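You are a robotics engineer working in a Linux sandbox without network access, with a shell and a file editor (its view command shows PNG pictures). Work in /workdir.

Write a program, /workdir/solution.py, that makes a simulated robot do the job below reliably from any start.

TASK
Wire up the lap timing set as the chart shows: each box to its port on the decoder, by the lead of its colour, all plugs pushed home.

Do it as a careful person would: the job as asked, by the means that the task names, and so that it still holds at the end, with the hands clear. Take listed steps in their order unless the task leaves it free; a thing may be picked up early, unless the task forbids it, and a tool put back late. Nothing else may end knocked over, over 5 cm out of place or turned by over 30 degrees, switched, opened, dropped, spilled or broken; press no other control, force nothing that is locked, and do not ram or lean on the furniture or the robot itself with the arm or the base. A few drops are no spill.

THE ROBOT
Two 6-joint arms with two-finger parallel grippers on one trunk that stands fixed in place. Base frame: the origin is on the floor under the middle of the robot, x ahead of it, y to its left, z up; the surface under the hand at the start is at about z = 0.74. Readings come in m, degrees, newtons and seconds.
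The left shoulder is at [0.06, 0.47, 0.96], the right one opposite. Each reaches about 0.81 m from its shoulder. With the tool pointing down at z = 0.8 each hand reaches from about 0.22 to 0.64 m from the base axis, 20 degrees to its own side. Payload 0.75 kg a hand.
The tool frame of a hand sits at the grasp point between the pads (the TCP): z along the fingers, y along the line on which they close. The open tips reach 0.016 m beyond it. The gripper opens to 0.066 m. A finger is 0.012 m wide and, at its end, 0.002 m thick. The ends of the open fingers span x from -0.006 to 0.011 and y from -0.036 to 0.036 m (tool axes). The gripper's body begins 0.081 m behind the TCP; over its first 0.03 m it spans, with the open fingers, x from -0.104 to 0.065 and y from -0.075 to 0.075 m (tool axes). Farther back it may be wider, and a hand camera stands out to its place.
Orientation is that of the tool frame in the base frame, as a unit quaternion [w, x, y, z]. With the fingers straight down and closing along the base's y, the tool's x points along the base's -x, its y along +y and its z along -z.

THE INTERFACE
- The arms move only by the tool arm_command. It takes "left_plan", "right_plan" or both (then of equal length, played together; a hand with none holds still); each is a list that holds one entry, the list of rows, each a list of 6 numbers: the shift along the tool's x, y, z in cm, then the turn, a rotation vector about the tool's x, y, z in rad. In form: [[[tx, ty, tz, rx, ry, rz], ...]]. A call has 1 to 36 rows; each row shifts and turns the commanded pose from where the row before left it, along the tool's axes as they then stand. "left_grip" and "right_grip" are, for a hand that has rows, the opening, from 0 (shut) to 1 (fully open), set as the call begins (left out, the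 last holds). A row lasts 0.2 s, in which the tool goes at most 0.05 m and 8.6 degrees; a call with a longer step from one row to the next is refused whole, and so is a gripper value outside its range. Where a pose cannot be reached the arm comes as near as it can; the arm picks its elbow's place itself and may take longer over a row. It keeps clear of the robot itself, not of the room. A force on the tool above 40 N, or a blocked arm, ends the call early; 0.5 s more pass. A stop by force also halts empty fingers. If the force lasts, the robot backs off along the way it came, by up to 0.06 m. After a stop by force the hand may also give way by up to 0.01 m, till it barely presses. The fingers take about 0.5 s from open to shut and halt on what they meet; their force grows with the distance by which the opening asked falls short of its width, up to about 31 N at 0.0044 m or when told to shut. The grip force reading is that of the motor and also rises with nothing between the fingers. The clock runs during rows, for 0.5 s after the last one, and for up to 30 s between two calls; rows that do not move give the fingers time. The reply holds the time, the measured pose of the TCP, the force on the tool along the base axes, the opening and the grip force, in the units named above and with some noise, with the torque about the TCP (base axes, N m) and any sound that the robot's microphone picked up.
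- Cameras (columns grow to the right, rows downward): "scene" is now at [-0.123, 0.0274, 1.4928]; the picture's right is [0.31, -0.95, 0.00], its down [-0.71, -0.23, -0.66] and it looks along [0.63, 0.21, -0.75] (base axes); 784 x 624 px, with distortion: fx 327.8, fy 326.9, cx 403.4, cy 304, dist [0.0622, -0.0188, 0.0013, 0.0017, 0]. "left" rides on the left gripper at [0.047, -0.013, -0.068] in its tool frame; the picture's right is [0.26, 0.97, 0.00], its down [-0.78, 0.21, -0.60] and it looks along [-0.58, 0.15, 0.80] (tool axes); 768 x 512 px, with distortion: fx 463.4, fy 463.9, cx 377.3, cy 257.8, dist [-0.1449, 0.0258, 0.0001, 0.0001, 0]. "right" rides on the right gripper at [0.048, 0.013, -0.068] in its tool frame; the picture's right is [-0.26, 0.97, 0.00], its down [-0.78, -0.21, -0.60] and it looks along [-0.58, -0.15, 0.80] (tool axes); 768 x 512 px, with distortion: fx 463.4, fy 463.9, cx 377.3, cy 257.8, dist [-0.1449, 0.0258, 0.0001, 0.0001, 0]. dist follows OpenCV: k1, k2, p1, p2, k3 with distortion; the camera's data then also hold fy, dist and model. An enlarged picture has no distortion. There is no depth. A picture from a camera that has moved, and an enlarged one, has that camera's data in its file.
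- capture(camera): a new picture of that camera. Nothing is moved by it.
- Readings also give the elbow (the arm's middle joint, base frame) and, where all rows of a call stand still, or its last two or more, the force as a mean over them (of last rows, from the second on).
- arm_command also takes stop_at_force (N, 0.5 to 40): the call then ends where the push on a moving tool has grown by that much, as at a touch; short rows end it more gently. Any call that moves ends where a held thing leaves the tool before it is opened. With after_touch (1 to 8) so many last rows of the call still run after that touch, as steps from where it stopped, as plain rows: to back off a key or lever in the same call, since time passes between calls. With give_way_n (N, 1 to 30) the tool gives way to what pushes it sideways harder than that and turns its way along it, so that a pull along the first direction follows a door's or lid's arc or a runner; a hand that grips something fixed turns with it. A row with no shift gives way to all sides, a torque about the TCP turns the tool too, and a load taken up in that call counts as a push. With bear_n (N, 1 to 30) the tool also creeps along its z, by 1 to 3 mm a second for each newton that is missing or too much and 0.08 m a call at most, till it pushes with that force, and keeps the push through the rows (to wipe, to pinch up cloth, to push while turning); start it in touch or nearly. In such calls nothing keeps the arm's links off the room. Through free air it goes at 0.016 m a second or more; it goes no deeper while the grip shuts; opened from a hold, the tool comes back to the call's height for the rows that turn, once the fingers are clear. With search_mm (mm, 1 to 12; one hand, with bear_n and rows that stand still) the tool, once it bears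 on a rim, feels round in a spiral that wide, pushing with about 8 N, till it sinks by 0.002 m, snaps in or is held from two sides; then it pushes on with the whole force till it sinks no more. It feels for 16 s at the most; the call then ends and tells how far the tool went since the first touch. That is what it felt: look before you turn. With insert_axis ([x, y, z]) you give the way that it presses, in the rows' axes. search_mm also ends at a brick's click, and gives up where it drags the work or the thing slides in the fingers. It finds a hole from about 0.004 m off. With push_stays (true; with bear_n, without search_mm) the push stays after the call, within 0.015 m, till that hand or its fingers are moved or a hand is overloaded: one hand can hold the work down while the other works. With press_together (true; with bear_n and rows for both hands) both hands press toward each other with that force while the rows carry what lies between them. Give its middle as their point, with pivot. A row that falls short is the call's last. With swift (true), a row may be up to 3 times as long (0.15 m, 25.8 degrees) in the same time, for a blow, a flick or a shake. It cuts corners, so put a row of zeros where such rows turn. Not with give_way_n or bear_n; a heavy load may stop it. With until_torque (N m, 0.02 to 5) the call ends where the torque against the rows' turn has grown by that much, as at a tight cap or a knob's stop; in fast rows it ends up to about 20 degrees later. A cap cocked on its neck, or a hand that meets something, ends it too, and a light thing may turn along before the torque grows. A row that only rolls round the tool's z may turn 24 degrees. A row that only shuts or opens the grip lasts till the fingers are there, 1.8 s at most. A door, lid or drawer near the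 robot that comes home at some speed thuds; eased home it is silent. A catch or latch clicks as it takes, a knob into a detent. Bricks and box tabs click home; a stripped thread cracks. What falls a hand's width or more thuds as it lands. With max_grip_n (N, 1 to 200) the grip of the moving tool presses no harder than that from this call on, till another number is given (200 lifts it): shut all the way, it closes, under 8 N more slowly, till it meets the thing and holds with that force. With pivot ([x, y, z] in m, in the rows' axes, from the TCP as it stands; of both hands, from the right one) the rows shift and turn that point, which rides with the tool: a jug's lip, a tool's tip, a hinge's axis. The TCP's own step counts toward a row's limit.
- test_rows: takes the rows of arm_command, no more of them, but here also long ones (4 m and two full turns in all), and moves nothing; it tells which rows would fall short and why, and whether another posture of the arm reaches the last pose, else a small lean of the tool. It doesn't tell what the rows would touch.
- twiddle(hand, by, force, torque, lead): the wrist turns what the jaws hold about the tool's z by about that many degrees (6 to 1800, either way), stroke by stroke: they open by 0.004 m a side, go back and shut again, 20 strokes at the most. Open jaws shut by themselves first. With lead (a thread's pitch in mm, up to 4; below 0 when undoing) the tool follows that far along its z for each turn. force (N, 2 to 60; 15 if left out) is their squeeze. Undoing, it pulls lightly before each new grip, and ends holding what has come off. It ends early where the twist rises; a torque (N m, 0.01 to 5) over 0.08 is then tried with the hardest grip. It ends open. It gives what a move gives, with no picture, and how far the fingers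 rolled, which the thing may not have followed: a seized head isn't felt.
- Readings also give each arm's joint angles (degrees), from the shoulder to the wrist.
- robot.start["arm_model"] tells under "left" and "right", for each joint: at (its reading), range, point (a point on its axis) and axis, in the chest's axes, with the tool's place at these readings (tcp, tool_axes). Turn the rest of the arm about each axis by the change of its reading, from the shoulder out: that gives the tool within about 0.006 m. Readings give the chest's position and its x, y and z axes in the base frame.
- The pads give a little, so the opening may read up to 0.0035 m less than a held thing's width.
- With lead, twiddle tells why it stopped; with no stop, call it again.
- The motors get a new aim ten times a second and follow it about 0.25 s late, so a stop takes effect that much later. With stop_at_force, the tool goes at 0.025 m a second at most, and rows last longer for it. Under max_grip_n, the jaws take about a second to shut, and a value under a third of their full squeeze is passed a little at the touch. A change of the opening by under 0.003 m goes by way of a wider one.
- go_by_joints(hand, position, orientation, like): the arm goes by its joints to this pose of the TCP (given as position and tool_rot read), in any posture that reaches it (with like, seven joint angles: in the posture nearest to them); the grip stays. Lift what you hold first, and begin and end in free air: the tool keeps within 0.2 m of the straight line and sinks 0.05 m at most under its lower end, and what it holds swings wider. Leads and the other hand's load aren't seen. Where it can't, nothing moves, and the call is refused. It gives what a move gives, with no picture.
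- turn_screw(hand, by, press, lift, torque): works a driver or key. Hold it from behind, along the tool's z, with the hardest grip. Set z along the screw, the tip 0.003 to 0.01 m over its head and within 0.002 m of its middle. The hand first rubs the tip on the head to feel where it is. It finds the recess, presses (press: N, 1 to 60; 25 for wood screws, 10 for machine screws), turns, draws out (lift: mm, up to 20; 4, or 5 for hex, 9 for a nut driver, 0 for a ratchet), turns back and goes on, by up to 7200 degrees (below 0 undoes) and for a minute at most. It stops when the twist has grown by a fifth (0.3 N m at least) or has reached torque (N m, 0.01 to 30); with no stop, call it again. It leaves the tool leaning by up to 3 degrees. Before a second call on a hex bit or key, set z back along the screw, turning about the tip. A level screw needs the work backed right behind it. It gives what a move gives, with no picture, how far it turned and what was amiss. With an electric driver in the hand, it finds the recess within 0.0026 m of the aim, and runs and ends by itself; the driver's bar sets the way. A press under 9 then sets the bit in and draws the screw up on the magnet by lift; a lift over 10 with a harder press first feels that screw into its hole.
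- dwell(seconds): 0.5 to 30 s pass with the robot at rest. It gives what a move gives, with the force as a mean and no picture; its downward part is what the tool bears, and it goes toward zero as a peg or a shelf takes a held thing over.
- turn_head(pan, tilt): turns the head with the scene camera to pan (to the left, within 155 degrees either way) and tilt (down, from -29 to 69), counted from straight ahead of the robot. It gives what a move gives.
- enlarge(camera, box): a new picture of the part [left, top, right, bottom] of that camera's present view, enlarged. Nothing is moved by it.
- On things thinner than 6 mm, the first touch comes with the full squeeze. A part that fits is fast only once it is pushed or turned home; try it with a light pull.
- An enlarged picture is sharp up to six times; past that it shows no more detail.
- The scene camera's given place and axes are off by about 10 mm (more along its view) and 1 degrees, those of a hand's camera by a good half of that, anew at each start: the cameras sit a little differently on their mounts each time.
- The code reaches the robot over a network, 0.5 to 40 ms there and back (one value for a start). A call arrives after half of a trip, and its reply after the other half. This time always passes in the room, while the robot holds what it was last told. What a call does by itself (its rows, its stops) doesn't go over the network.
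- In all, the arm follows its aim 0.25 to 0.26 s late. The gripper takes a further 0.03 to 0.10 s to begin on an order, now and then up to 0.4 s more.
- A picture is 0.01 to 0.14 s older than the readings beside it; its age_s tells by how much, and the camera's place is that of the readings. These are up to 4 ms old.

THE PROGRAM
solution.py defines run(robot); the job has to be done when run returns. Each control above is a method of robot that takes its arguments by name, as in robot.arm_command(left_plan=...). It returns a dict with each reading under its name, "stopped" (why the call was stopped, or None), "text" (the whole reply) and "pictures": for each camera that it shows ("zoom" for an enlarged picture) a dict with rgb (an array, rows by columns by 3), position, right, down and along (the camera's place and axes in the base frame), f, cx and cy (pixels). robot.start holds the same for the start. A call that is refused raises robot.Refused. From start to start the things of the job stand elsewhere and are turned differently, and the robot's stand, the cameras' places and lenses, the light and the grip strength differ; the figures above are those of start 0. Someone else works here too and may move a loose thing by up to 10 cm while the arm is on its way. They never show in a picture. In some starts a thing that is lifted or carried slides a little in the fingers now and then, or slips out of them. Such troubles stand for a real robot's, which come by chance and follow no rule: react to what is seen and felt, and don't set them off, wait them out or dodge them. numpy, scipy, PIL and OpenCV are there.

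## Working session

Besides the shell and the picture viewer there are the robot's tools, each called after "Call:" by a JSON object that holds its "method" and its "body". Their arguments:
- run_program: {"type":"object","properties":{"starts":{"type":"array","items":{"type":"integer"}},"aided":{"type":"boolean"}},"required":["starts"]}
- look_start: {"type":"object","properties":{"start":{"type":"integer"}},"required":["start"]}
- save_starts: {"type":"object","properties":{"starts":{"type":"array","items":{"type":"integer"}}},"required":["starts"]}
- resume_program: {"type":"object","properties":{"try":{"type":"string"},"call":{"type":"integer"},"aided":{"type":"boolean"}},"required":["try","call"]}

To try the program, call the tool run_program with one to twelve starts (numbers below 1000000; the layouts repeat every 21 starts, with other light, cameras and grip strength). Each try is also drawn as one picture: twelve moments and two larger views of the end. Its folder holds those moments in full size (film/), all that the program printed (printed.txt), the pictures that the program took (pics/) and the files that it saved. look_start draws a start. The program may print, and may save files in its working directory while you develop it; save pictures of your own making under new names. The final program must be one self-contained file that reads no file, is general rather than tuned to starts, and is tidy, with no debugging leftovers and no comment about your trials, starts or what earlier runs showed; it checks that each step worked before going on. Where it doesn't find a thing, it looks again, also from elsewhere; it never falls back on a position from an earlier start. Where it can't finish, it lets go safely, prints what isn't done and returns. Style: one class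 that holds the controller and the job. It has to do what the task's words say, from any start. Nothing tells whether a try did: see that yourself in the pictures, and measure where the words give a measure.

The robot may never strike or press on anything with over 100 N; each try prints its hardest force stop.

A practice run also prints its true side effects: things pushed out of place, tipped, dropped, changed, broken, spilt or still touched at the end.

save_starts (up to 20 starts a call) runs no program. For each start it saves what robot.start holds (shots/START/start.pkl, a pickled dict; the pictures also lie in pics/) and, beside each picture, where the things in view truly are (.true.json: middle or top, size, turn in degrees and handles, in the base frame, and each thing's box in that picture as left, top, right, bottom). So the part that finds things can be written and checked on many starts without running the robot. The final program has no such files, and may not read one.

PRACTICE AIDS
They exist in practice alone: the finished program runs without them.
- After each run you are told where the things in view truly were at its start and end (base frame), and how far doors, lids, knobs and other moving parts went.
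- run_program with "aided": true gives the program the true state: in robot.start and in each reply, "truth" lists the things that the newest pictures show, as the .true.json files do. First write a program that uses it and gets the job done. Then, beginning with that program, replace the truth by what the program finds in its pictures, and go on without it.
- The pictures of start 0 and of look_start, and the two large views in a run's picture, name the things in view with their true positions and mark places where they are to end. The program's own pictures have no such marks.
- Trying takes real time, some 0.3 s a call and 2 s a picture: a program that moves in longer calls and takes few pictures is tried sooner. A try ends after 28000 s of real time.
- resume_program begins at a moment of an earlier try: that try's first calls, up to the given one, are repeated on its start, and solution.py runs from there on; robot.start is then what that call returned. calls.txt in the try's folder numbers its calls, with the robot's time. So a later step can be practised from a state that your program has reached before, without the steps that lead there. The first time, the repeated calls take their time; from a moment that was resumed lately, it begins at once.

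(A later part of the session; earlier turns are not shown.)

```bash
cd /workdir && ls && wc -l p1.py p3.py p4.py
```

```text
__pycache__
ba1.py
ba2.py
ba3.py
ba4.py
ba6.pkl
dev.py
devsol.py
ds.pkl
ds.py
exp.py
exp2.py
fake.py
geo.py
gl.py
ins.py
k1.py
k10.py
k11.py
k12.py
k13.pkl
k13.py
k13b.py
k14.py
k15.pkl
k15.py
k16.py
k17.py
k18.py
k19.py
k2.py
k20.py
k21.py
k22.py
k3.py
k4.py
k5.py
k6.py
k7.py
k8.pkl
k8.py
k8b.py
k9.py
kin.py
km.py
km2.py
labels.pkl
lay.py
mont.py
montage.py
mosaic0.png
old
p1.py
p3.py
p4.py
pics
pk.py
reg6.pkl
rp.py
runs
shots
solution.py
start0
t1.py
t2.py
t3.py
t4.py
t5.py
t6.py
t7.py
t8.py
th_left.pkl
th_right.pkl
top.py
tr.sh
tx.py
view
vv.py
w0.pkl
  575 p1.py
  202 p3.py
  790 p4.py
 1567 total
```

```bash
cd /workdir && cat p1.py
```

```text
"""Wires up the lap timing set: each box to its port on the decoder, by the lead of its colour.

The printed labels on the fronts calibrate the cameras and the arms (one Kalman filter for all).
The head camera finds the plugs, a hand camera guides each grasp and each insertion.
Lengths are in metres and angles in radians unless a name or a comment says otherwise; poses are 4 x 4 matrices.
"""
from contextlib import suppress
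from itertools import chain as chain_of, permutations, product

import cv2
import numpy as np
from scipy.sparse.csgraph import minimum_spanning_tree, shortest_path
from scipy.spatial.distance import cdist
from scipy.spatial.transform import Rotation

HANDS = ("left", "right")
OUTWARD = {"left": 1, "right": -1}
UP = np.array([0.0, 0.0, 1.0])

# The rack's frame: origin in the decoder's middle port, x into the fronts, y to the left.
PORT_HEIGHT = 0.045
LEADS = {  # the chart's rows: label, where the two ports are along the rack, and the pin's length, width and height
    "yellow": dict(word="LOOP", decoder=0.10, box=0.3702, pin=(0.030, 0.00635, 0.00635)),
    "red": dict(word="POWER", decoder=0.05, box=0.2351, pin=(0.010, 0.0055, 0.0055)),
    "blue": dict(word="BOARD", decoder=0.0, box=-0.215, pin=(0.009, 0.012, 0.0045)),
    "green": dict(word="LIGHTS", decoder=-0.05, box=-0.3177, pin=(0.014, 0.0035, 0.0035)),
    "white": dict(word="HORN", decoder=-0.10, box=-0.4022, pin=(0.014, 0.0035, 0.0035)),
}
PORTS = [(colour, side) for colour in LEADS for side in ("decoder", "box")]
BODIES = {colour: (0.016, 0.012) if colour == "blue" else (0.014, 0.014) for colour in LEADS}  # width, height
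BODY_LENGTH, BOOT_LENGTH, BOOT_WIDTH = 0.030, 0.010, 0.008
PAINTS = {  # log(red / green) and log(blue / green), less those of the table
    "yellow": (-0.03, -1.3), "red": (0.8, 0.15), "blue": (-0.67, 0.86), "green": (-1.1, -0.3), "white": (-0.22, 0.23),
}

# A fingertip in the tool's frame, with y counted from the pad: its outline as the hand's camera sees it.
FINGER = np.array([(12.6, 9.5, -4.5), (8.0, 1.5, 16.1), (7.8, 0.2, 16.3), (-2.3, 0.2, 16.4), (-5.4, 0.2, -4.5),
                   (-5.4, 9.5, -4.5)]) / 1000
FINGER_ROOT = np.array([(-10, 0, -40), (6, 0, -40), (20, 6, -40), (20, 24, -40), (-10, 24, -40)]) / 1000
GRIPPER = np.array([(x, side * y, z) for side in (-1, 1)  # its corners that stand out farthest
                    for x, y, z in ((8, 16, 16), (-3, 16, 16), (25, 75, -81), (-25, 75, -81), (65, 35, -62), (-104, 40, -103))]) / 1000
FINGERTIPS = (0, 0, 0.012)
FULL_GAP, PAD_GIVE, TIP_CLEARANCE = 0.066, 0.0013, 0.0015
STAND = (0.195, 0.875)  # the robot's own stand fills the room up to this x and z

TILT = np.radians(40)  # of the fingers from the vertical, so that the hand stays behind the plug it pushes in
HOVER, CLOSE_LOOK = 0.085, 0.035  # two heights over a grasp
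CRUISE, CREEP = 0.875, 0.80  # the TCP's z while it travels: freely, and with another cable caught on the plug
PADS = (0.002, 0, 0.010)  # the point of the tool about which a held plug may swing
SLACK = 0.34  # a lead's other plug is dragged along once the two are farther apart than this
GATE = 0.026  # from the tip to the port, where the held plug is measured for the last time
HOME = 0.0009  # a plug that looks farther than this from its seat is pushed again
PATIENCE = 20  # setbacks before a port is left alone; three times as many end the job
PARK = (0.34, 0.47, 1.0)
USUAL_JOINTS = np.radians([40, 30, 110, 100, -25, 100])
UNWOUND_JOINTS = np.radians([40, 30, 90, 0, 90, 40])
USUAL_STYLE = (TILT, 0.0, USUAL_JOINTS)  # of a grasp: the fingers' tilt, the hand's turn against the plug, the arm's posture
STYLES = [(tilt, flip, near) for tilt in (TILT, TILT / 2, 0.0) for flip in (0.0, np.pi) for near in (USUAL_JOINTS, UNWOUND_JOINTS)]
STIFFNESS = np.array([215.0, 280.0, 230.0])  # of the three big joints, N m per radian
USUAL_FRICTION = np.radians([(0, -0.5, -0.3), (0.18, 0.8, 0.35)])  # three big joints: their sag, and their play each way
ON_TABLE = (0.06, 0.1, 0.15, 0.005, 0.005, 0.003)  # how far a plug may be from where it is expected, as a twist
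IN_HAND = (0.001, 0.1, 0.012, 0.004, 0.0007, 0.003)
FIT_NOISE = np.array([0, 0.05, 0, 0, 0, 0.002])  # from above, smaller changes of a plug's pitch and height cannot be told

# Labels: the letters' left edges in hundredths of their height, and that height on the decoder and on the box.
WORDS = {
    "LOOP": ((-113, -66, 1, 68), 0.01388, 0.01705),
    "POWER": ((-159, -101, -37, 56, 107), 0.01238, 0.0170),
    "BOARD": ((-155, -91, -29, 37, 101), 0.01278, 0.0170),
    "LIGHTS": ((-157, -107, -79, -12, 52, 106), 0.01263, 0.01596),
    "HORN": ((-127, -59, 8, 72), 0.01388, 0.0170),
}
LABEL_DROP = {"decoder": 0.02472, "box": 0.02578}
GLYPHS = {
    "A": "22,101 0,1 13,1 18,25 38,25 43,1 54,1 35,99 | 27,78 34,35 20,35",
    "B": "1,99 1,1 29,1 39,3 49,12 52,25 49,44 37,53 45,58 49,65 49,87 42,95 35,99"
         " | 14,48 29,48 36,42 39,25 33,12 14,12 | 14,89 28,89 35,84 37,70 32,61 14,59",
    "D": "1,100 1,1 37,1 47,11 51,24 51,85 44,93 36,98 | 14,89 32,87 37,77 37,21 34,14 27,10 14,10",
    "E": "1,99 1,1 38,1 38,10 14,10 14,47 34,47 34,57 14,57 14,89 38,89 38,99",
    "G": "14,100 5,90 1,76 1,31 3,13 9,4 18,-1 32,-1 43,9 46,0 53,0 53,49 28,49 28,40 41,38 41,20 33,11 26,9"
         " 17,14 14,31 17,84 22,89 33,89 39,82 39,68 52,68 52,88 45,96 37,100",
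    "H": "1,99 1,1 14,1 14,46 39,46 39,1 53,1 53,99 40,99 40,57 14,57 14,99",
    "I": "1,99 1,1 13,1 13,99",
    "L": "1,99 1,1 38,1 38,10 14,10 14,99",
    "N": "1,99 1,1 11,1 11,67 40,1 49,1 49,99 38,99 38,36 10,99",
    "O": "28,101 9,96 3,88 0,74 0,27 3,12 11,3 26,-1 38,-1 48,7 54,19 54,30 52,86 43,98"
         " | 27,90 38,86 41,76 41,19 37,13 30,10 18,13 14,26 14,81 19,88",
    "P": "32,99 0,99 0,0 13,0 13,46 38,49 46,56 49,64 47,88 40,96 | 14,90 29,90 35,84 35,66 30,57 14,57",
    "R": "1,100 1,1 14,1 14,46 24,46 38,1 50,1 37,49 48,63 48,87 42,94 33,98 | 14,90 29,90 35,83 35,68 28,58 14,58",
    "S": "22,100 11,97 4,91 1,82 1,71 6,58 35,31 37,17 33,11 24,9 17,15 12,30 1,28 3,12 10,3 20,-1 30,-1 40,2"
         " 47,9 50,19 50,30 41,45 15,69 13,81 17,87 27,89 34,83 37,71 48,74 48,78 40,95",
    "T": "1,100 1,89 17,89 17,1 30,1 30,89 47,89 47,100",
    "W": "1,100 16,1 27,1 41,72 55,1 65,1 81,100 70,100 59,30 46,99 36,99 22,30 12,100",
}

# The filter's state: the rack (x, y, z, yaw), the head camera's error, and for each arm its joint offsets,
# its camera's error, a shift of its foot, and what is left over at the pose of its latest picture.
RACK, HEAD = slice(0, 4), slice(4, 10)
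OFFSETS = {"left": slice(10, 16), "right": slice(31, 37)}
MOUNT = {"left": slice(16, 22), "right": slice(37, 43)}
FOOT = {"left": slice(22, 25), "right": slice(43, 46)}
LOCAL = {"left": slice(25, 31), "right": slice(46, 52)}
LOCAL_SPREAD = np.array([0.002] * 3 + [0.0004] * 3)
ARM_SPREAD = np.r_[[0.015] * 3, [0.035] * 3, [0.01] * 3, [0.005] * 3, [0.002] * 3, LOCAL_SPREAD]
SPREAD = np.r_[0.04, 0.08, 0.003, 0.06, [0.015] * 3, [0.01] * 3, ARM_SPREAD, ARM_SPREAD]


def pose_of(axes=np.eye(3), at=(0, 0, 0)):
    pose = np.eye(4)
    pose[:3, :3], pose[:3, 3] = axes, at
    return pose


def turn(vector):
    return cv2.Rodrigues(np.array(vector, float))[0]


def twist(values):
    """The pose that turns by the first three values and shifts by the last three."""
    return pose_of(turn(values[:3]), values[3:])


def untwist(pose):
    return np.r_[Rotation.from_matrix(pose[:3, :3]).as_rotvec(), pose[:3, 3]]


def inverse(pose):
    return pose_of(pose[:3, :3].T, -pose[:3, :3].T @ pose[:3, 3])


def carry(pose, points):
    return np.asarray(points) @ pose[:3, :3].T + pose[:3, 3]


def shifted(pose, x=0.0, y=0.0, z=0.0):
    """The pose moved along the axes of the frame that it is given in."""
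    return pose_of(at=(x, y, z)) @ pose


def distance(pose, other):
    return np.linalg.norm(pose[:3, 3] - other[:3, 3])


def yaw_of(pose):
    return np.arctan2(pose[1, 0], pose[0, 0])


def pitch_of(pose):
    return np.arcsin(pose[2, 0])


def slopes(function, values, step=1e-5):
    """A function's flattened value and its Jacobian."""
    value = function(values).ravel()
    return value, np.transpose([(function(values + step * unit).ravel() - value) / step for unit in np.eye(len(values))])


def project(view, points):
    """Pixels of points that are given in the camera's frame; far outside the picture for those it cannot see."""
    depth = np.maximum(points[..., 2], 1e-3)
    x, y = points[..., 0] / depth, points[..., 1] / depth
    k1, k2, p1, p2 = view.get("dist", np.zeros(5))[:4]
    square = x * x + y * y
    gain = 1 + k1 * square + k2 * square * square
    column = view["f"] * (x * gain + 2 * p1 * x * y + p2 * (square + 2 * x * x)) + view["cx"]
    row = view.get("fy", view["f"]) * (y * gain + 2 * p2 * x * y + p1 * (square + 2 * y * y)) + view["cy"]
    return np.where((square < 2.2)[..., None], np.stack([column, row], -1), -1e4)


def within(view, pixels, border=1):
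    height, width = view["rgb"].shape[:2]
    return ((pixels > border) & (pixels < (width - 1 - border, height - 1 - border))).all(-1)


def sample(image, pixels):
    return cv2.remap(image, pixels.astype(np.float32), None, cv2.INTER_LINEAR, borderMode=cv2.BORDER_REPLICATE)


def outline(width, height, bevel=0.0002):
    """Points around a section: a circle where width and height agree, else a rectangle with rounded corners."""
    radius = width / 2 if width == height else bevel
    angles = (np.arange(24) + 0.5) * np.pi / 12
    around = np.c_[np.cos(angles), np.sin(angles)]
    return around * radius + np.sign(around) * (width / 2 - radius, height / 2 - radius)


def front_mark(layers, margin, x=0.0):
    """A pattern on the fronts, from layers of (polygons in the rack's y and z, shade)."""
    def lift(points):
        return np.c_[np.full(len(points), x), points]
    corners = np.vstack([polygon for polygons, _ in layers for polygon in polygons])
    low, high = corners.min(0) - margin, corners.max(0) + margin
    cell = lift([low, (high[0], low[1]), high, (low[0], high[1])])
    return dict(layers=[([lift(polygon) for polygon in polygons], shade) for polygons, shade in layers],
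                cell=cell, centre=cell.mean(0))


def front_marks():
    """The ten labels as whole words, and the finer marks: their letters and the ports."""
    words, details = [], []
    for colour, lead in LEADS.items():
        starts, *heights = WORDS[lead["word"]]
        for side, height in zip(("decoder", "box"), heights):
            ink = -1 if side == "box" and colour in ("yellow", "white") else 1
            letters = []
            for letter, start in zip(lead["word"], starts):
                parts = [np.array([corner.split(",") for corner in part.split()], float) for part in GLYPHS[letter].split("|")]
                letters.append([(part + (start, -50)) * (-height / 100, height / 100) + (lead[side], -LABEL_DROP[side])
                                for part in parts])
            words.append(front_mark([(sum(letters, []), ink)], 0.15 * height))
            details += [front_mark([(parts, ink)], (0.1 * height, 0.2 * height))
                        for letter, parts in zip(lead["word"], letters) if letter != "I"]
            _, width, height = lead["pin"]
            rim, hole = (outline(width + grown, height + grown) + (lead[side], 0) for grown in (0.0023, 0.0007))
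            details.append(front_mark([([rim], 0.4 + 0.4 * ink), ([hole], -1)], 0.0015, x=-0.0004))
    return words, details


def finger_marks(gap):
    marks = []
    for side in (-1, 1):
        def place(points):
            return (points + (0, gap / 2, 0)) * (1, side, 1)
        cell = place(np.array([(-4, -4, 16), (13, -4, 16), (13, 7, 16), (-4, 7, 16)]) / 1000)
        marks.append(dict(layers=[([place(FINGER)], -1)], cell=cell, centre=place(FINGER[2]),
                          solid=place(np.vstack([FINGER, FINGER_ROOT]))))
    return marks


def match(view, mark, to_camera, reach):
    """Where a mark's centre shows within reach (pixels, each way) of its expected place, and how well it fits."""
    cell = project(view, carry(to_camera, mark["cell"]))
    if (cell < -5e3).any() or not 30 < cv2.contourArea(cell.astype(np.float32)) < 6e4:
        return None, 0
    corner = np.floor(cell.min(0)).astype(int)
    size = np.ceil(cell.max(0)).astype(int) - corner + 1
    low = np.maximum(corner - reach, 0)
    high = np.minimum(corner + size + reach, view["grey"].shape[::-1])
    if (high - low < size + 2).any():
        return None, 0
    canvas = np.zeros(size[::-1] * 4, np.float32)
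    for polygons, shade in mark["layers"]:
        drawn = [(project(view, carry(to_camera, polygon)) - corner) * 64 + 24 for polygon in polygons]
        cv2.fillPoly(canvas, [np.round(polygon).astype(np.int32) for polygon in drawn], shade, shift=4)
    pattern = cv2.GaussianBlur(cv2.resize(canvas, tuple(size), interpolation=cv2.INTER_AREA), (0, 0), 1.0)
    mask = cv2.fillConvexPoly(np.zeros_like(pattern), np.round(cell - corner).astype(np.int32), 1)
    scores = cv2.matchTemplate(view["grey"][low[1]:high[1], low[0]:high[0]], pattern, cv2.TM_CCOEFF_NORMED, mask=mask)
    scores[~(np.abs(scores) <= 1)] = 0
    row, column = np.unravel_index(scores.argmax(), scores.shape)
    if not (0 < row < len(scores) - 1 and 0 < column < scores.shape[1] - 1):
        return None, 0
    peak = np.array([column + summit(*scores[row, column - 1:column + 2]), row + summit(*scores[row - 1:row + 2, column])])
    return project(view, carry(to_camera, mark["centre"])) + low + peak - corner, scores[row, column]


def summit(before, top, after):
    """Where a parabola through three samples peaks, counted from the middle one."""
    return 0.5 * (before - after) / np.minimum(before - 2 * top + after, -1e-9)


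def fuse(predict, seen, noise, mean, cov, start=None, rounds=3):
    """Iterated Kalman update that discounts outliers. Rows of seen belong together; also returns their misfits."""
    estimate = mean if start is None else start
    weights = np.ones(len(seen))
    for _ in range(rounds):
        value, jacobian = slopes(predict, estimate)
        innovation = seen.ravel() - value + jacobian @ (estimate - mean)
        for _ in range(5):
            variance = np.repeat(noise ** 2 / weights, seen[0].size)
            gain = np.linalg.solve(jacobian @ cov @ jacobian.T + np.diag(variance), jacobian @ cov).T
            step = gain @ innovation
            misfit = np.linalg.norm((innovation - jacobian @ step).reshape(len(seen), -1), axis=1) / noise
            weights = 1 / (1 + (misfit / 2.5) ** 2)
        estimate = mean + step
    cov = cov - gain @ jacobian @ cov
    return estimate, (cov + cov.T) / 2, misfit


def ramp(values, low, high):
    return np.clip((values - low) / (high - low), 0, 1)


def paint_maps(rgb):
    """For each lead's colour, and for black, how surely each pixel has it. The brown table is the yardstick."""
    logs = np.log(cv2.GaussianBlur(rgb.astype(np.float32), (0, 0), 0.7) + 8)
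< truncated lines 286-288 >
...., 0] < 0.5) & (tint[..., 1] < -0.08) & (tint[..., 1] > -0.55)
    if brown.sum() < 500:
        brown[:] = True
    brown &= light > np.percentile(light[brown], 85) - 0.6
    tint -= np.median(tint[brown], axis=0)
    table = (brown & (np.abs(tint).max(-1) < 0.12)).astype(np.float32)
    share, total = (cv2.blur(cv2.blur(image, (61, 61)), (61, 61)) for image in (table, table * light))
    light = light - (total + 0.01 * np.median(light[brown])) / (share + 0.01)
    maps = {"black": ramp(-light, 0.6, 1.0)}
    for colour, (red, blue) in PAINTS.items():
        square = red * red + blue * blue
        along = (tint[..., 0] * red + tint[..., 1] * blue) / square
        across = np.abs(tint[..., 0] * blue - tint[..., 1] * red) / square
        if colour == "white":
            maps[colour] = ramp(light, 0.0, 0.25) * ramp(along, 0.25, 0.55) * ramp(-np.hypot(along - 0.9, across), -1.0, -0.7)
        else:
            least = {"yellow": -0.7, "red": -1.6}.get(colour, -1.0)
            maps[colour] = ramp(along, 0.25, 0.5) * ramp(0.55 * along - across, 0, 0.08) * ramp(light, least, least + 0.3)
    return {name: image.astype(np.float32) for name, image in maps.items()}


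def patch(length, width, step=0.002):
    """A grid of points in a plug's x and y."""
    x, y = np.meshgrid(np.arange(length[0], length[1] + 1e-6, step), np.arange(width[0], width[1] + 1e-6, step))
    return np.c_[x.ravel(), y.ravel()]


def plug_parts(colour):
    """Body, pin and boot as convex clouds in the plug's frame: origin in the body's middle, x toward the tip."""
    def rod(start, end, width, height, bevel, rear, front):
        rings = ((start, rear), (start + rear, 0), (end - 2 * front, 0), (end, front))
        return np.vstack([np.insert(outline(width - 2 * less, height - 2 * less, bevel), 0, x, axis=1) for x, less in rings])
    end = BODY_LENGTH / 2
    length, *section = LEADS[colour]["pin"]
    bevel = 0.0012 if colour == "blue" else 0.0002
    return (rod(-end, end, *BODIES[colour], bevel, 0.6 * bevel, 0.4 * bevel),
            rod(end, end + length, *section, 0.0002, 0, 0.0003 if colour == "blue" else 0.001),
            rod(-end - BOOT_LENGTH, -end, BOOT_WIDTH, BOOT_WIDTH, 0, 0.0012, 0))


CLOUDS = {colour: np.vstack(plug_parts(colour)) for colour in LEADS}


def hull_of(view, to_camera, cloud):
    return cv2.convexHull(project(view, carry(to_camera, cloud)).astype(np.float32))


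def contour(view, to_camera, cloud, hiding):
    """Points along a convex cloud's silhouette that no hull in hiding covers, with their pixels and outward normals."""
    pixels = project(view, carry(to_camera, cloud))
    order = cv2.convexHull(pixels.astype(np.float32), returnPoints=False).ravel()
    order = np.r_[order, order[0]]
    run = np.r_[0, np.cumsum(np.linalg.norm(np.diff(pixels[order], axis=0), axis=1))]
    stations = np.arange(0, run[-1], 4.0)
    points = np.transpose([np.interp(stations, run, cloud[order, axis]) for axis in range(3)])
    pixels = project(view, carry(to_camera, points))
    ahead, behind = np.roll(pixels, -1, 0) - pixels, pixels - np.roll(pixels, 1, 0)
    normals = (ahead + behind)[:, ::-1] * (1, -1)
    normals /= np.linalg.norm(normals, axis=1)[:, None] + 1e-9
    normals *= np.sign(np.sum(normals * (pixels - pixels.mean(0)), axis=1))[:, None]
    keep = within(view, pixels, 4) & (np.sum(ahead * behind, axis=1) > 0.8 * np.linalg.norm(ahead, axis=1) * np.linalg.norm(behind, axis=1))
    for hull in hiding:
        keep &= np.array([cv2.pointPolygonTest(hull, tuple(pixel), True) < -3 for pixel in pixels])
    return points[keep], pixels[keep], normals[keep]


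def edge_offsets(pixels, normals, reach, rgb=None, paint=None):
    """How far along each normal the strongest edge lies, and whether it is a clear one.

    An edge is a step in the colour picture, or the end of the paint, or both if both are given."""
    steps = np.arange(-reach - 3, reach + 4)
    places = pixels[:, None] + steps[:, None] * normals[:, None]
    strength = 1
    if rgb is not None:
        profiles = sample(rgb, places).astype(np.float32)
        strength = np.linalg.norm(profiles[:, 1:-3] - profiles[:, 3:-1], axis=-1) / 80
    if paint is not None:
        profiles = sample(paint, places)
        fall = profiles[:, :-4] - profiles[:, 4:]
        strength = strength * (fall if rgb is None else ramp(fall, 0, 0.3))
    best = (strength[:, 1:-1] * (1 - 0.3 * np.abs(steps[3:-3]) / reach)).argmax(1) + 1
    before, top, after = (strength[np.arange(len(best)), best + shift] for shift in (-1, 0, 1))
    return steps[best + 2] + summit(before, top, after), (top > 0.2) & (top >= before) & (top >= after)


def fit_plug(view, to_camera, colour, spread, reach):
    """Fits a plug's outline to a picture. Returns the twist from its expected pose, and how well (0 to 1) the outline
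    then lies on edges. Spread tells how far each part of that twist may go."""
    (body, *others), shift = plug_parts(colour), np.zeros(6)
    for stage, span in enumerate((reach, reach, 10, 6, 5, 3, 2)):
        pose, rgb = to_camera @ twist(shift), view["rgb"] if stage >= 4 else None
        traces = [contour(view, pose, body, view["fingers"])]
        if len(traces[0][0]) < 8:
            return shift, 0.0
        edges = [edge_offsets(*traces[0][1:], span, rgb, view["paint"][colour])]
        for part in others if stage >= 4 else ():
            trace = contour(view, pose, part, view["fingers"] + [hull_of(view, pose, body)])
            if len(trace[0]):
                traces.append(trace)
                edges.append(edge_offsets(*trace[1:], span, rgb))
        points, pixels, normals = (np.concatenate(column) for column in zip(*traces))
        offsets, clear = (np.concatenate(column) for column in zip(*edges))
        if clear.sum() < 8:
            return shift, 0.0

        def predict(values):
            return np.sum((project(view, carry(to_camera @ twist(values), points)) - pixels) * normals, axis=1)[clear]
        noise = np.full(clear.sum(), 0.6 if stage >= 4 else 1 + span / 4)
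        freedom = np.multiply(spread, 1 if stage >= 3 else (0.2, 0.2, 1, 1, 1, 0.3))
        shift, _, misfit = fuse(predict, offsets[clear, None], noise, np.zeros(6), np.diag(freedom ** 2), shift, rounds=1)
    return shift, np.sum(1 / (1 + (misfit / 1.5) ** 2)) / len(clear)


def distinct(plugs):
    """The plugs, best first, without those that are a better one seen again."""
    kept = []
    for plug in sorted(plugs, key=lambda plug: -plug["score"]):
        if all(plug["colour"] != other["colour"] or distance(plug["pose"], other["pose"]) > 0.014 for other in kept):
            kept.append(plug)
    return kept


def arm_chain(model, chest):
    """An arm's six turning joints in the base frame."""
    turning = [index for index, axis in enumerate(model["axis"]) if np.any(axis)]
    axes = np.array(model["axis"])[turning]
    tool = Rotation.from_matrix(np.transpose(model["tool_axes"])).as_matrix()
    return dict(turning=turning, zero=np.radians(model["at"])[turning], limits=np.radians(model["range"])[turning],
                points=np.array(model["point"])[turning] + chest, axes=axes / np.linalg.norm(axes, axis=1)[:, None],
                tool=pose_of(tool, np.add(model["tcp"], chest)))


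def forward(chain, joints, with_jacobian=False):
    pose, axes, points = np.eye(4), [], []
    for axis, point, angle in zip(chain["axes"], chain["points"], joints - chain["zero"]):
        axes.append(pose[:3, :3] @ axis)
        points.append(carry(pose, point))
        rotation = turn(axis * angle)
        pose = pose @ pose_of(rotation, point - rotation @ point)
    pose = pose @ chain["tool"]
    if with_jacobian:
        return pose, np.c_[axes, np.cross(axes, pose[:3, 3] - np.array(points))].T
    return pose


def solve(chain, pose, joints):
    """Joint angles for a tool pose, by Newton's method from the given ones; None where it is out of reach."""
    for _ in range(30):
        now, jacobian = forward(chain, joints, True)
        error = np.r_[cv2.Rodrigues(pose[:3, :3] @ now[:3, :3].T)[0].ravel(), pose[:3, 3] - now[:3, 3]]
        if np.abs(error).max() < 5e-5:
            return joints
        step = np.linalg.solve(jacobian.T @ jacobian + 1e-5 * np.eye(6), jacobian.T @ error)
        joints = joints + step * min(1, 0.3 / np.abs(step[:3]).max(), 0.8 / np.abs(step).max())
    return joints if np.abs(error).max() < 2e-3 else None


def place_tcp(chain, position, joints):
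    """The joint angles with the first three changed so that the TCP is at a position."""
    for _ in range(4):
        now, jacobian = forward(chain, joints, True)
        lever = jacobian[3:, :3]
        step = np.linalg.solve(lever.T @ lever + 1e-5 * np.eye(3), lever.T @ (position - now[:3, 3]))
        joints = joints + np.r_[step.clip(-0.3, 0.3), 0, 0, 0]
    return joints


def waypoints(chain, start, goal, stride):
    """Joint angles along a way on which the TCP goes straight and the wrist's joints turn evenly.

    A straight wrist would leave two joints undecided, so it is passed in one plain bend."""
    begin, end = (forward(chain, joints)[:3, 3] for joints in (start, goal))
    count = int(max(np.linalg.norm(end - begin) / stride, np.abs(goal - start).max() / 0.16)) + 1
    way = [start]
    for share in np.arange(1, count + 1) / count:
        joints = start + share * (goal - start)
        side = np.copysign(1, joints[4])
        for bend in ((-0.035, 0.096) if side * way[-1][4] < 0 else ()) + (max(abs(joints[4]), 0.045),):
            way.append(place_tcp(chain, begin + share * (end - begin), np.r_[joints[:4], side * bend, joints[5]]))
    return way[1:]


def margin(chain, joints):
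    """How far the nearest joint is from its limit, or the elbow or the wrist from being straight."""
    return min((joints - chain["limits"][:, 0]).min(), (chain["limits"][:, 1] - joints).min(), (joints[2] - 0.3) / 2,
               1.5 * abs(joints[4]) - 0.03)


def posture(chain, pose, near):
    """The joint angles for a tool pose whose wrist is wound most like near. They may pass a limit a little."""
    joints = solve(chain, pose, near)
    if joints is None:
        return None
    wrists = np.array([joints[3:], joints[3:] * (1, -1, 1) + (np.pi, 0, np.pi)])
    wrists = (wrists + np.pi) % (2 * np.pi) - np.pi
    wrists = np.vstack([wrists + 2 * np.pi * np.array([a, 0, b]) for a in (-1, 0, 1) for b in (-1, 0, 1)])
    beyond = np.abs(wrists - wrists.clip(*chain["limits"][3:].T)).sum(1)
    change = wrists - near[3:]
    cost = 60 * beyond + np.abs(change).sum(1) + 3 * np.abs(change[:, 0] + change[:, 2])
    return np.r_[joints[:3], wrists[cost.argmin()]]


def tool_axes(yaw, tilt):
    """The fingers point down, tilted ahead, and the hand's camera rides above them."""
    return turn(yaw * UP) @ turn((0, -tilt, 0)) @ np.diag([1.0, -1.0, -1.0])


def grasp_of(colour, tilt=TILT, along=0.0, skew=0.0):
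    """The tool's pose in a lying plug's frame, with the pads this far ahead of the body's middle and turned by skew."""
    axes = tool_axes(0, tilt)
    tips = FINGER[2:4] @ axes.T
    place = (0.0055 * np.sin(tilt) - tips[:, 0].mean(), 0, TIP_CLEARANCE - tips[:, 2].min() - BODIES[colour][1] / 2)
    return pose_of(turn(skew * UP), (along, 0, 0)) @ pose_of(axes, place)


def between_pads(held):
    """A plug's pose in the tool's frame, centred and squared as the shut fingers leave it."""
    axis = held[:3, 0] * (1, 0, 1)
    axis, side = axis / np.linalg.norm(axis), np.array([0, np.sign(held[1, 1]), 0])
    return pose_of(np.c_[axis, side, np.cross(axis, side)], held[:3, 3] * (1, 0, 1))


def swung(held, angle):
    """A plug's pose in the tool's frame after it has swung between the pads."""
    return pose_of(turn((0, angle, 0)), PADS) @ shifted(held, *np.negative(PADS))


def tilt_of(held):
    """How far the fingers are tilted when the plug that they hold is level."""
    return np.arctan(held[2, 0] / held[0, 0])


def tip_of(colour):
    return BODY_LENGTH / 2 + LEADS[colour]["pin"][0]


def drape(colour):
    """The course of a lead's cable once both ends are home, as a polygon in the rack's x and y (mm)."""
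    right, left = sorted(LEADS[colour][side] for side in ("decoder", "box"))
    angles = np.linspace(0, np.pi, 41)
    x = -0.04 - (0.19 - 0.31 * (left - right)) * np.sin(angles).clip(0) ** 0.74
    y = (left + right) / 2 + (left - right) / 2 * np.sign(np.cos(angles)) * np.abs(np.cos(angles)) ** 0.74
    return 1000 * np.vstack([(0.2, left), np.c_[x, y], (0.2, right)]).astype(np.float32)


def paint_at(view, to_camera, points, colours):
    """How surely any of the colours shows at each of the points."""
    pixels = project(view, carry(to_camera, points))
    return np.max([sample(view["paint"][colour], pixels[None])[0] for colour in colours], axis=0) * within(view, pixels)


def overlaid(view, to_camera, colour):
    """The places along a plug at which another lead's cable lies over it. The steel pin would pass for white."""
    places, others = [], set(LEADS) - {colour}
    for length, half, height, colours in (((-0.013, 0.013), 0.004, BODIES[colour][1] / 2, others),
                                          ((0.018, tip_of(colour) - 0.001), 0.001, 0.002, others - {"white"})):
        for x in np.arange(*length, 0.001):
            points = np.array([(x, y, height) for y in np.linspace(-half, half, 9)])
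            foreign = (paint_at(view, to_camera, points, colours) > 0.9) & (paint_at(view, to_camera, points, [colour]) < 0.3)
            if foreign.mean() > (0.3 if half > 0.002 else 0.7):
                places.append(x)
    return np.array(places)


def shoulder(view, to_camera, colour):
    """How clearly a plug's coloured body and its dark boot show where they should meet."""
    body, boot = (np.insert(patch(length, (-0.002, 0.002), 0.0005), 2, BOOT_WIDTH / 2, axis=1)
                  for length in ((-0.0148, -0.006), (-0.024, -0.0152)))
    light, dark = (sample(view["grey"], project(view, carry(to_camera, points))[None]).mean() for points in (body, boot))
    return paint_at(view, to_camera, body * (1, 2, 1), [colour]).mean() * np.clip(1.5 * (light - dark), 0, None) ** 0.5


def flanks(view, to_camera, length, width=(0.010, 0.014)):
    """How much cable shows beside a stretch of a plug, to its left and to its right (m of a cable's run along it)."""
    strip = np.insert(patch(length, width, 0.001), 2, 0.007, axis=1)
    return np.array([paint_at(view, to_camera, strip * (1, side, 1), LEADS).mean() for side in (1, -1)]) * np.ptp(length)


def run_along(points, start):
    """How far each of a cable's points is, along the cable, from the one nearest to start; infinite beyond a wide gap."""
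    steps = cdist(points, points)
    links = (steps < 0.016) | (minimum_spanning_tree(steps * (steps < 0.05)).toarray() > 0)
    return shortest_path(steps * links, directed=False, indices=cdist([start], points).argmin())


class Setback(Exception):
    """A step has not worked."""
```

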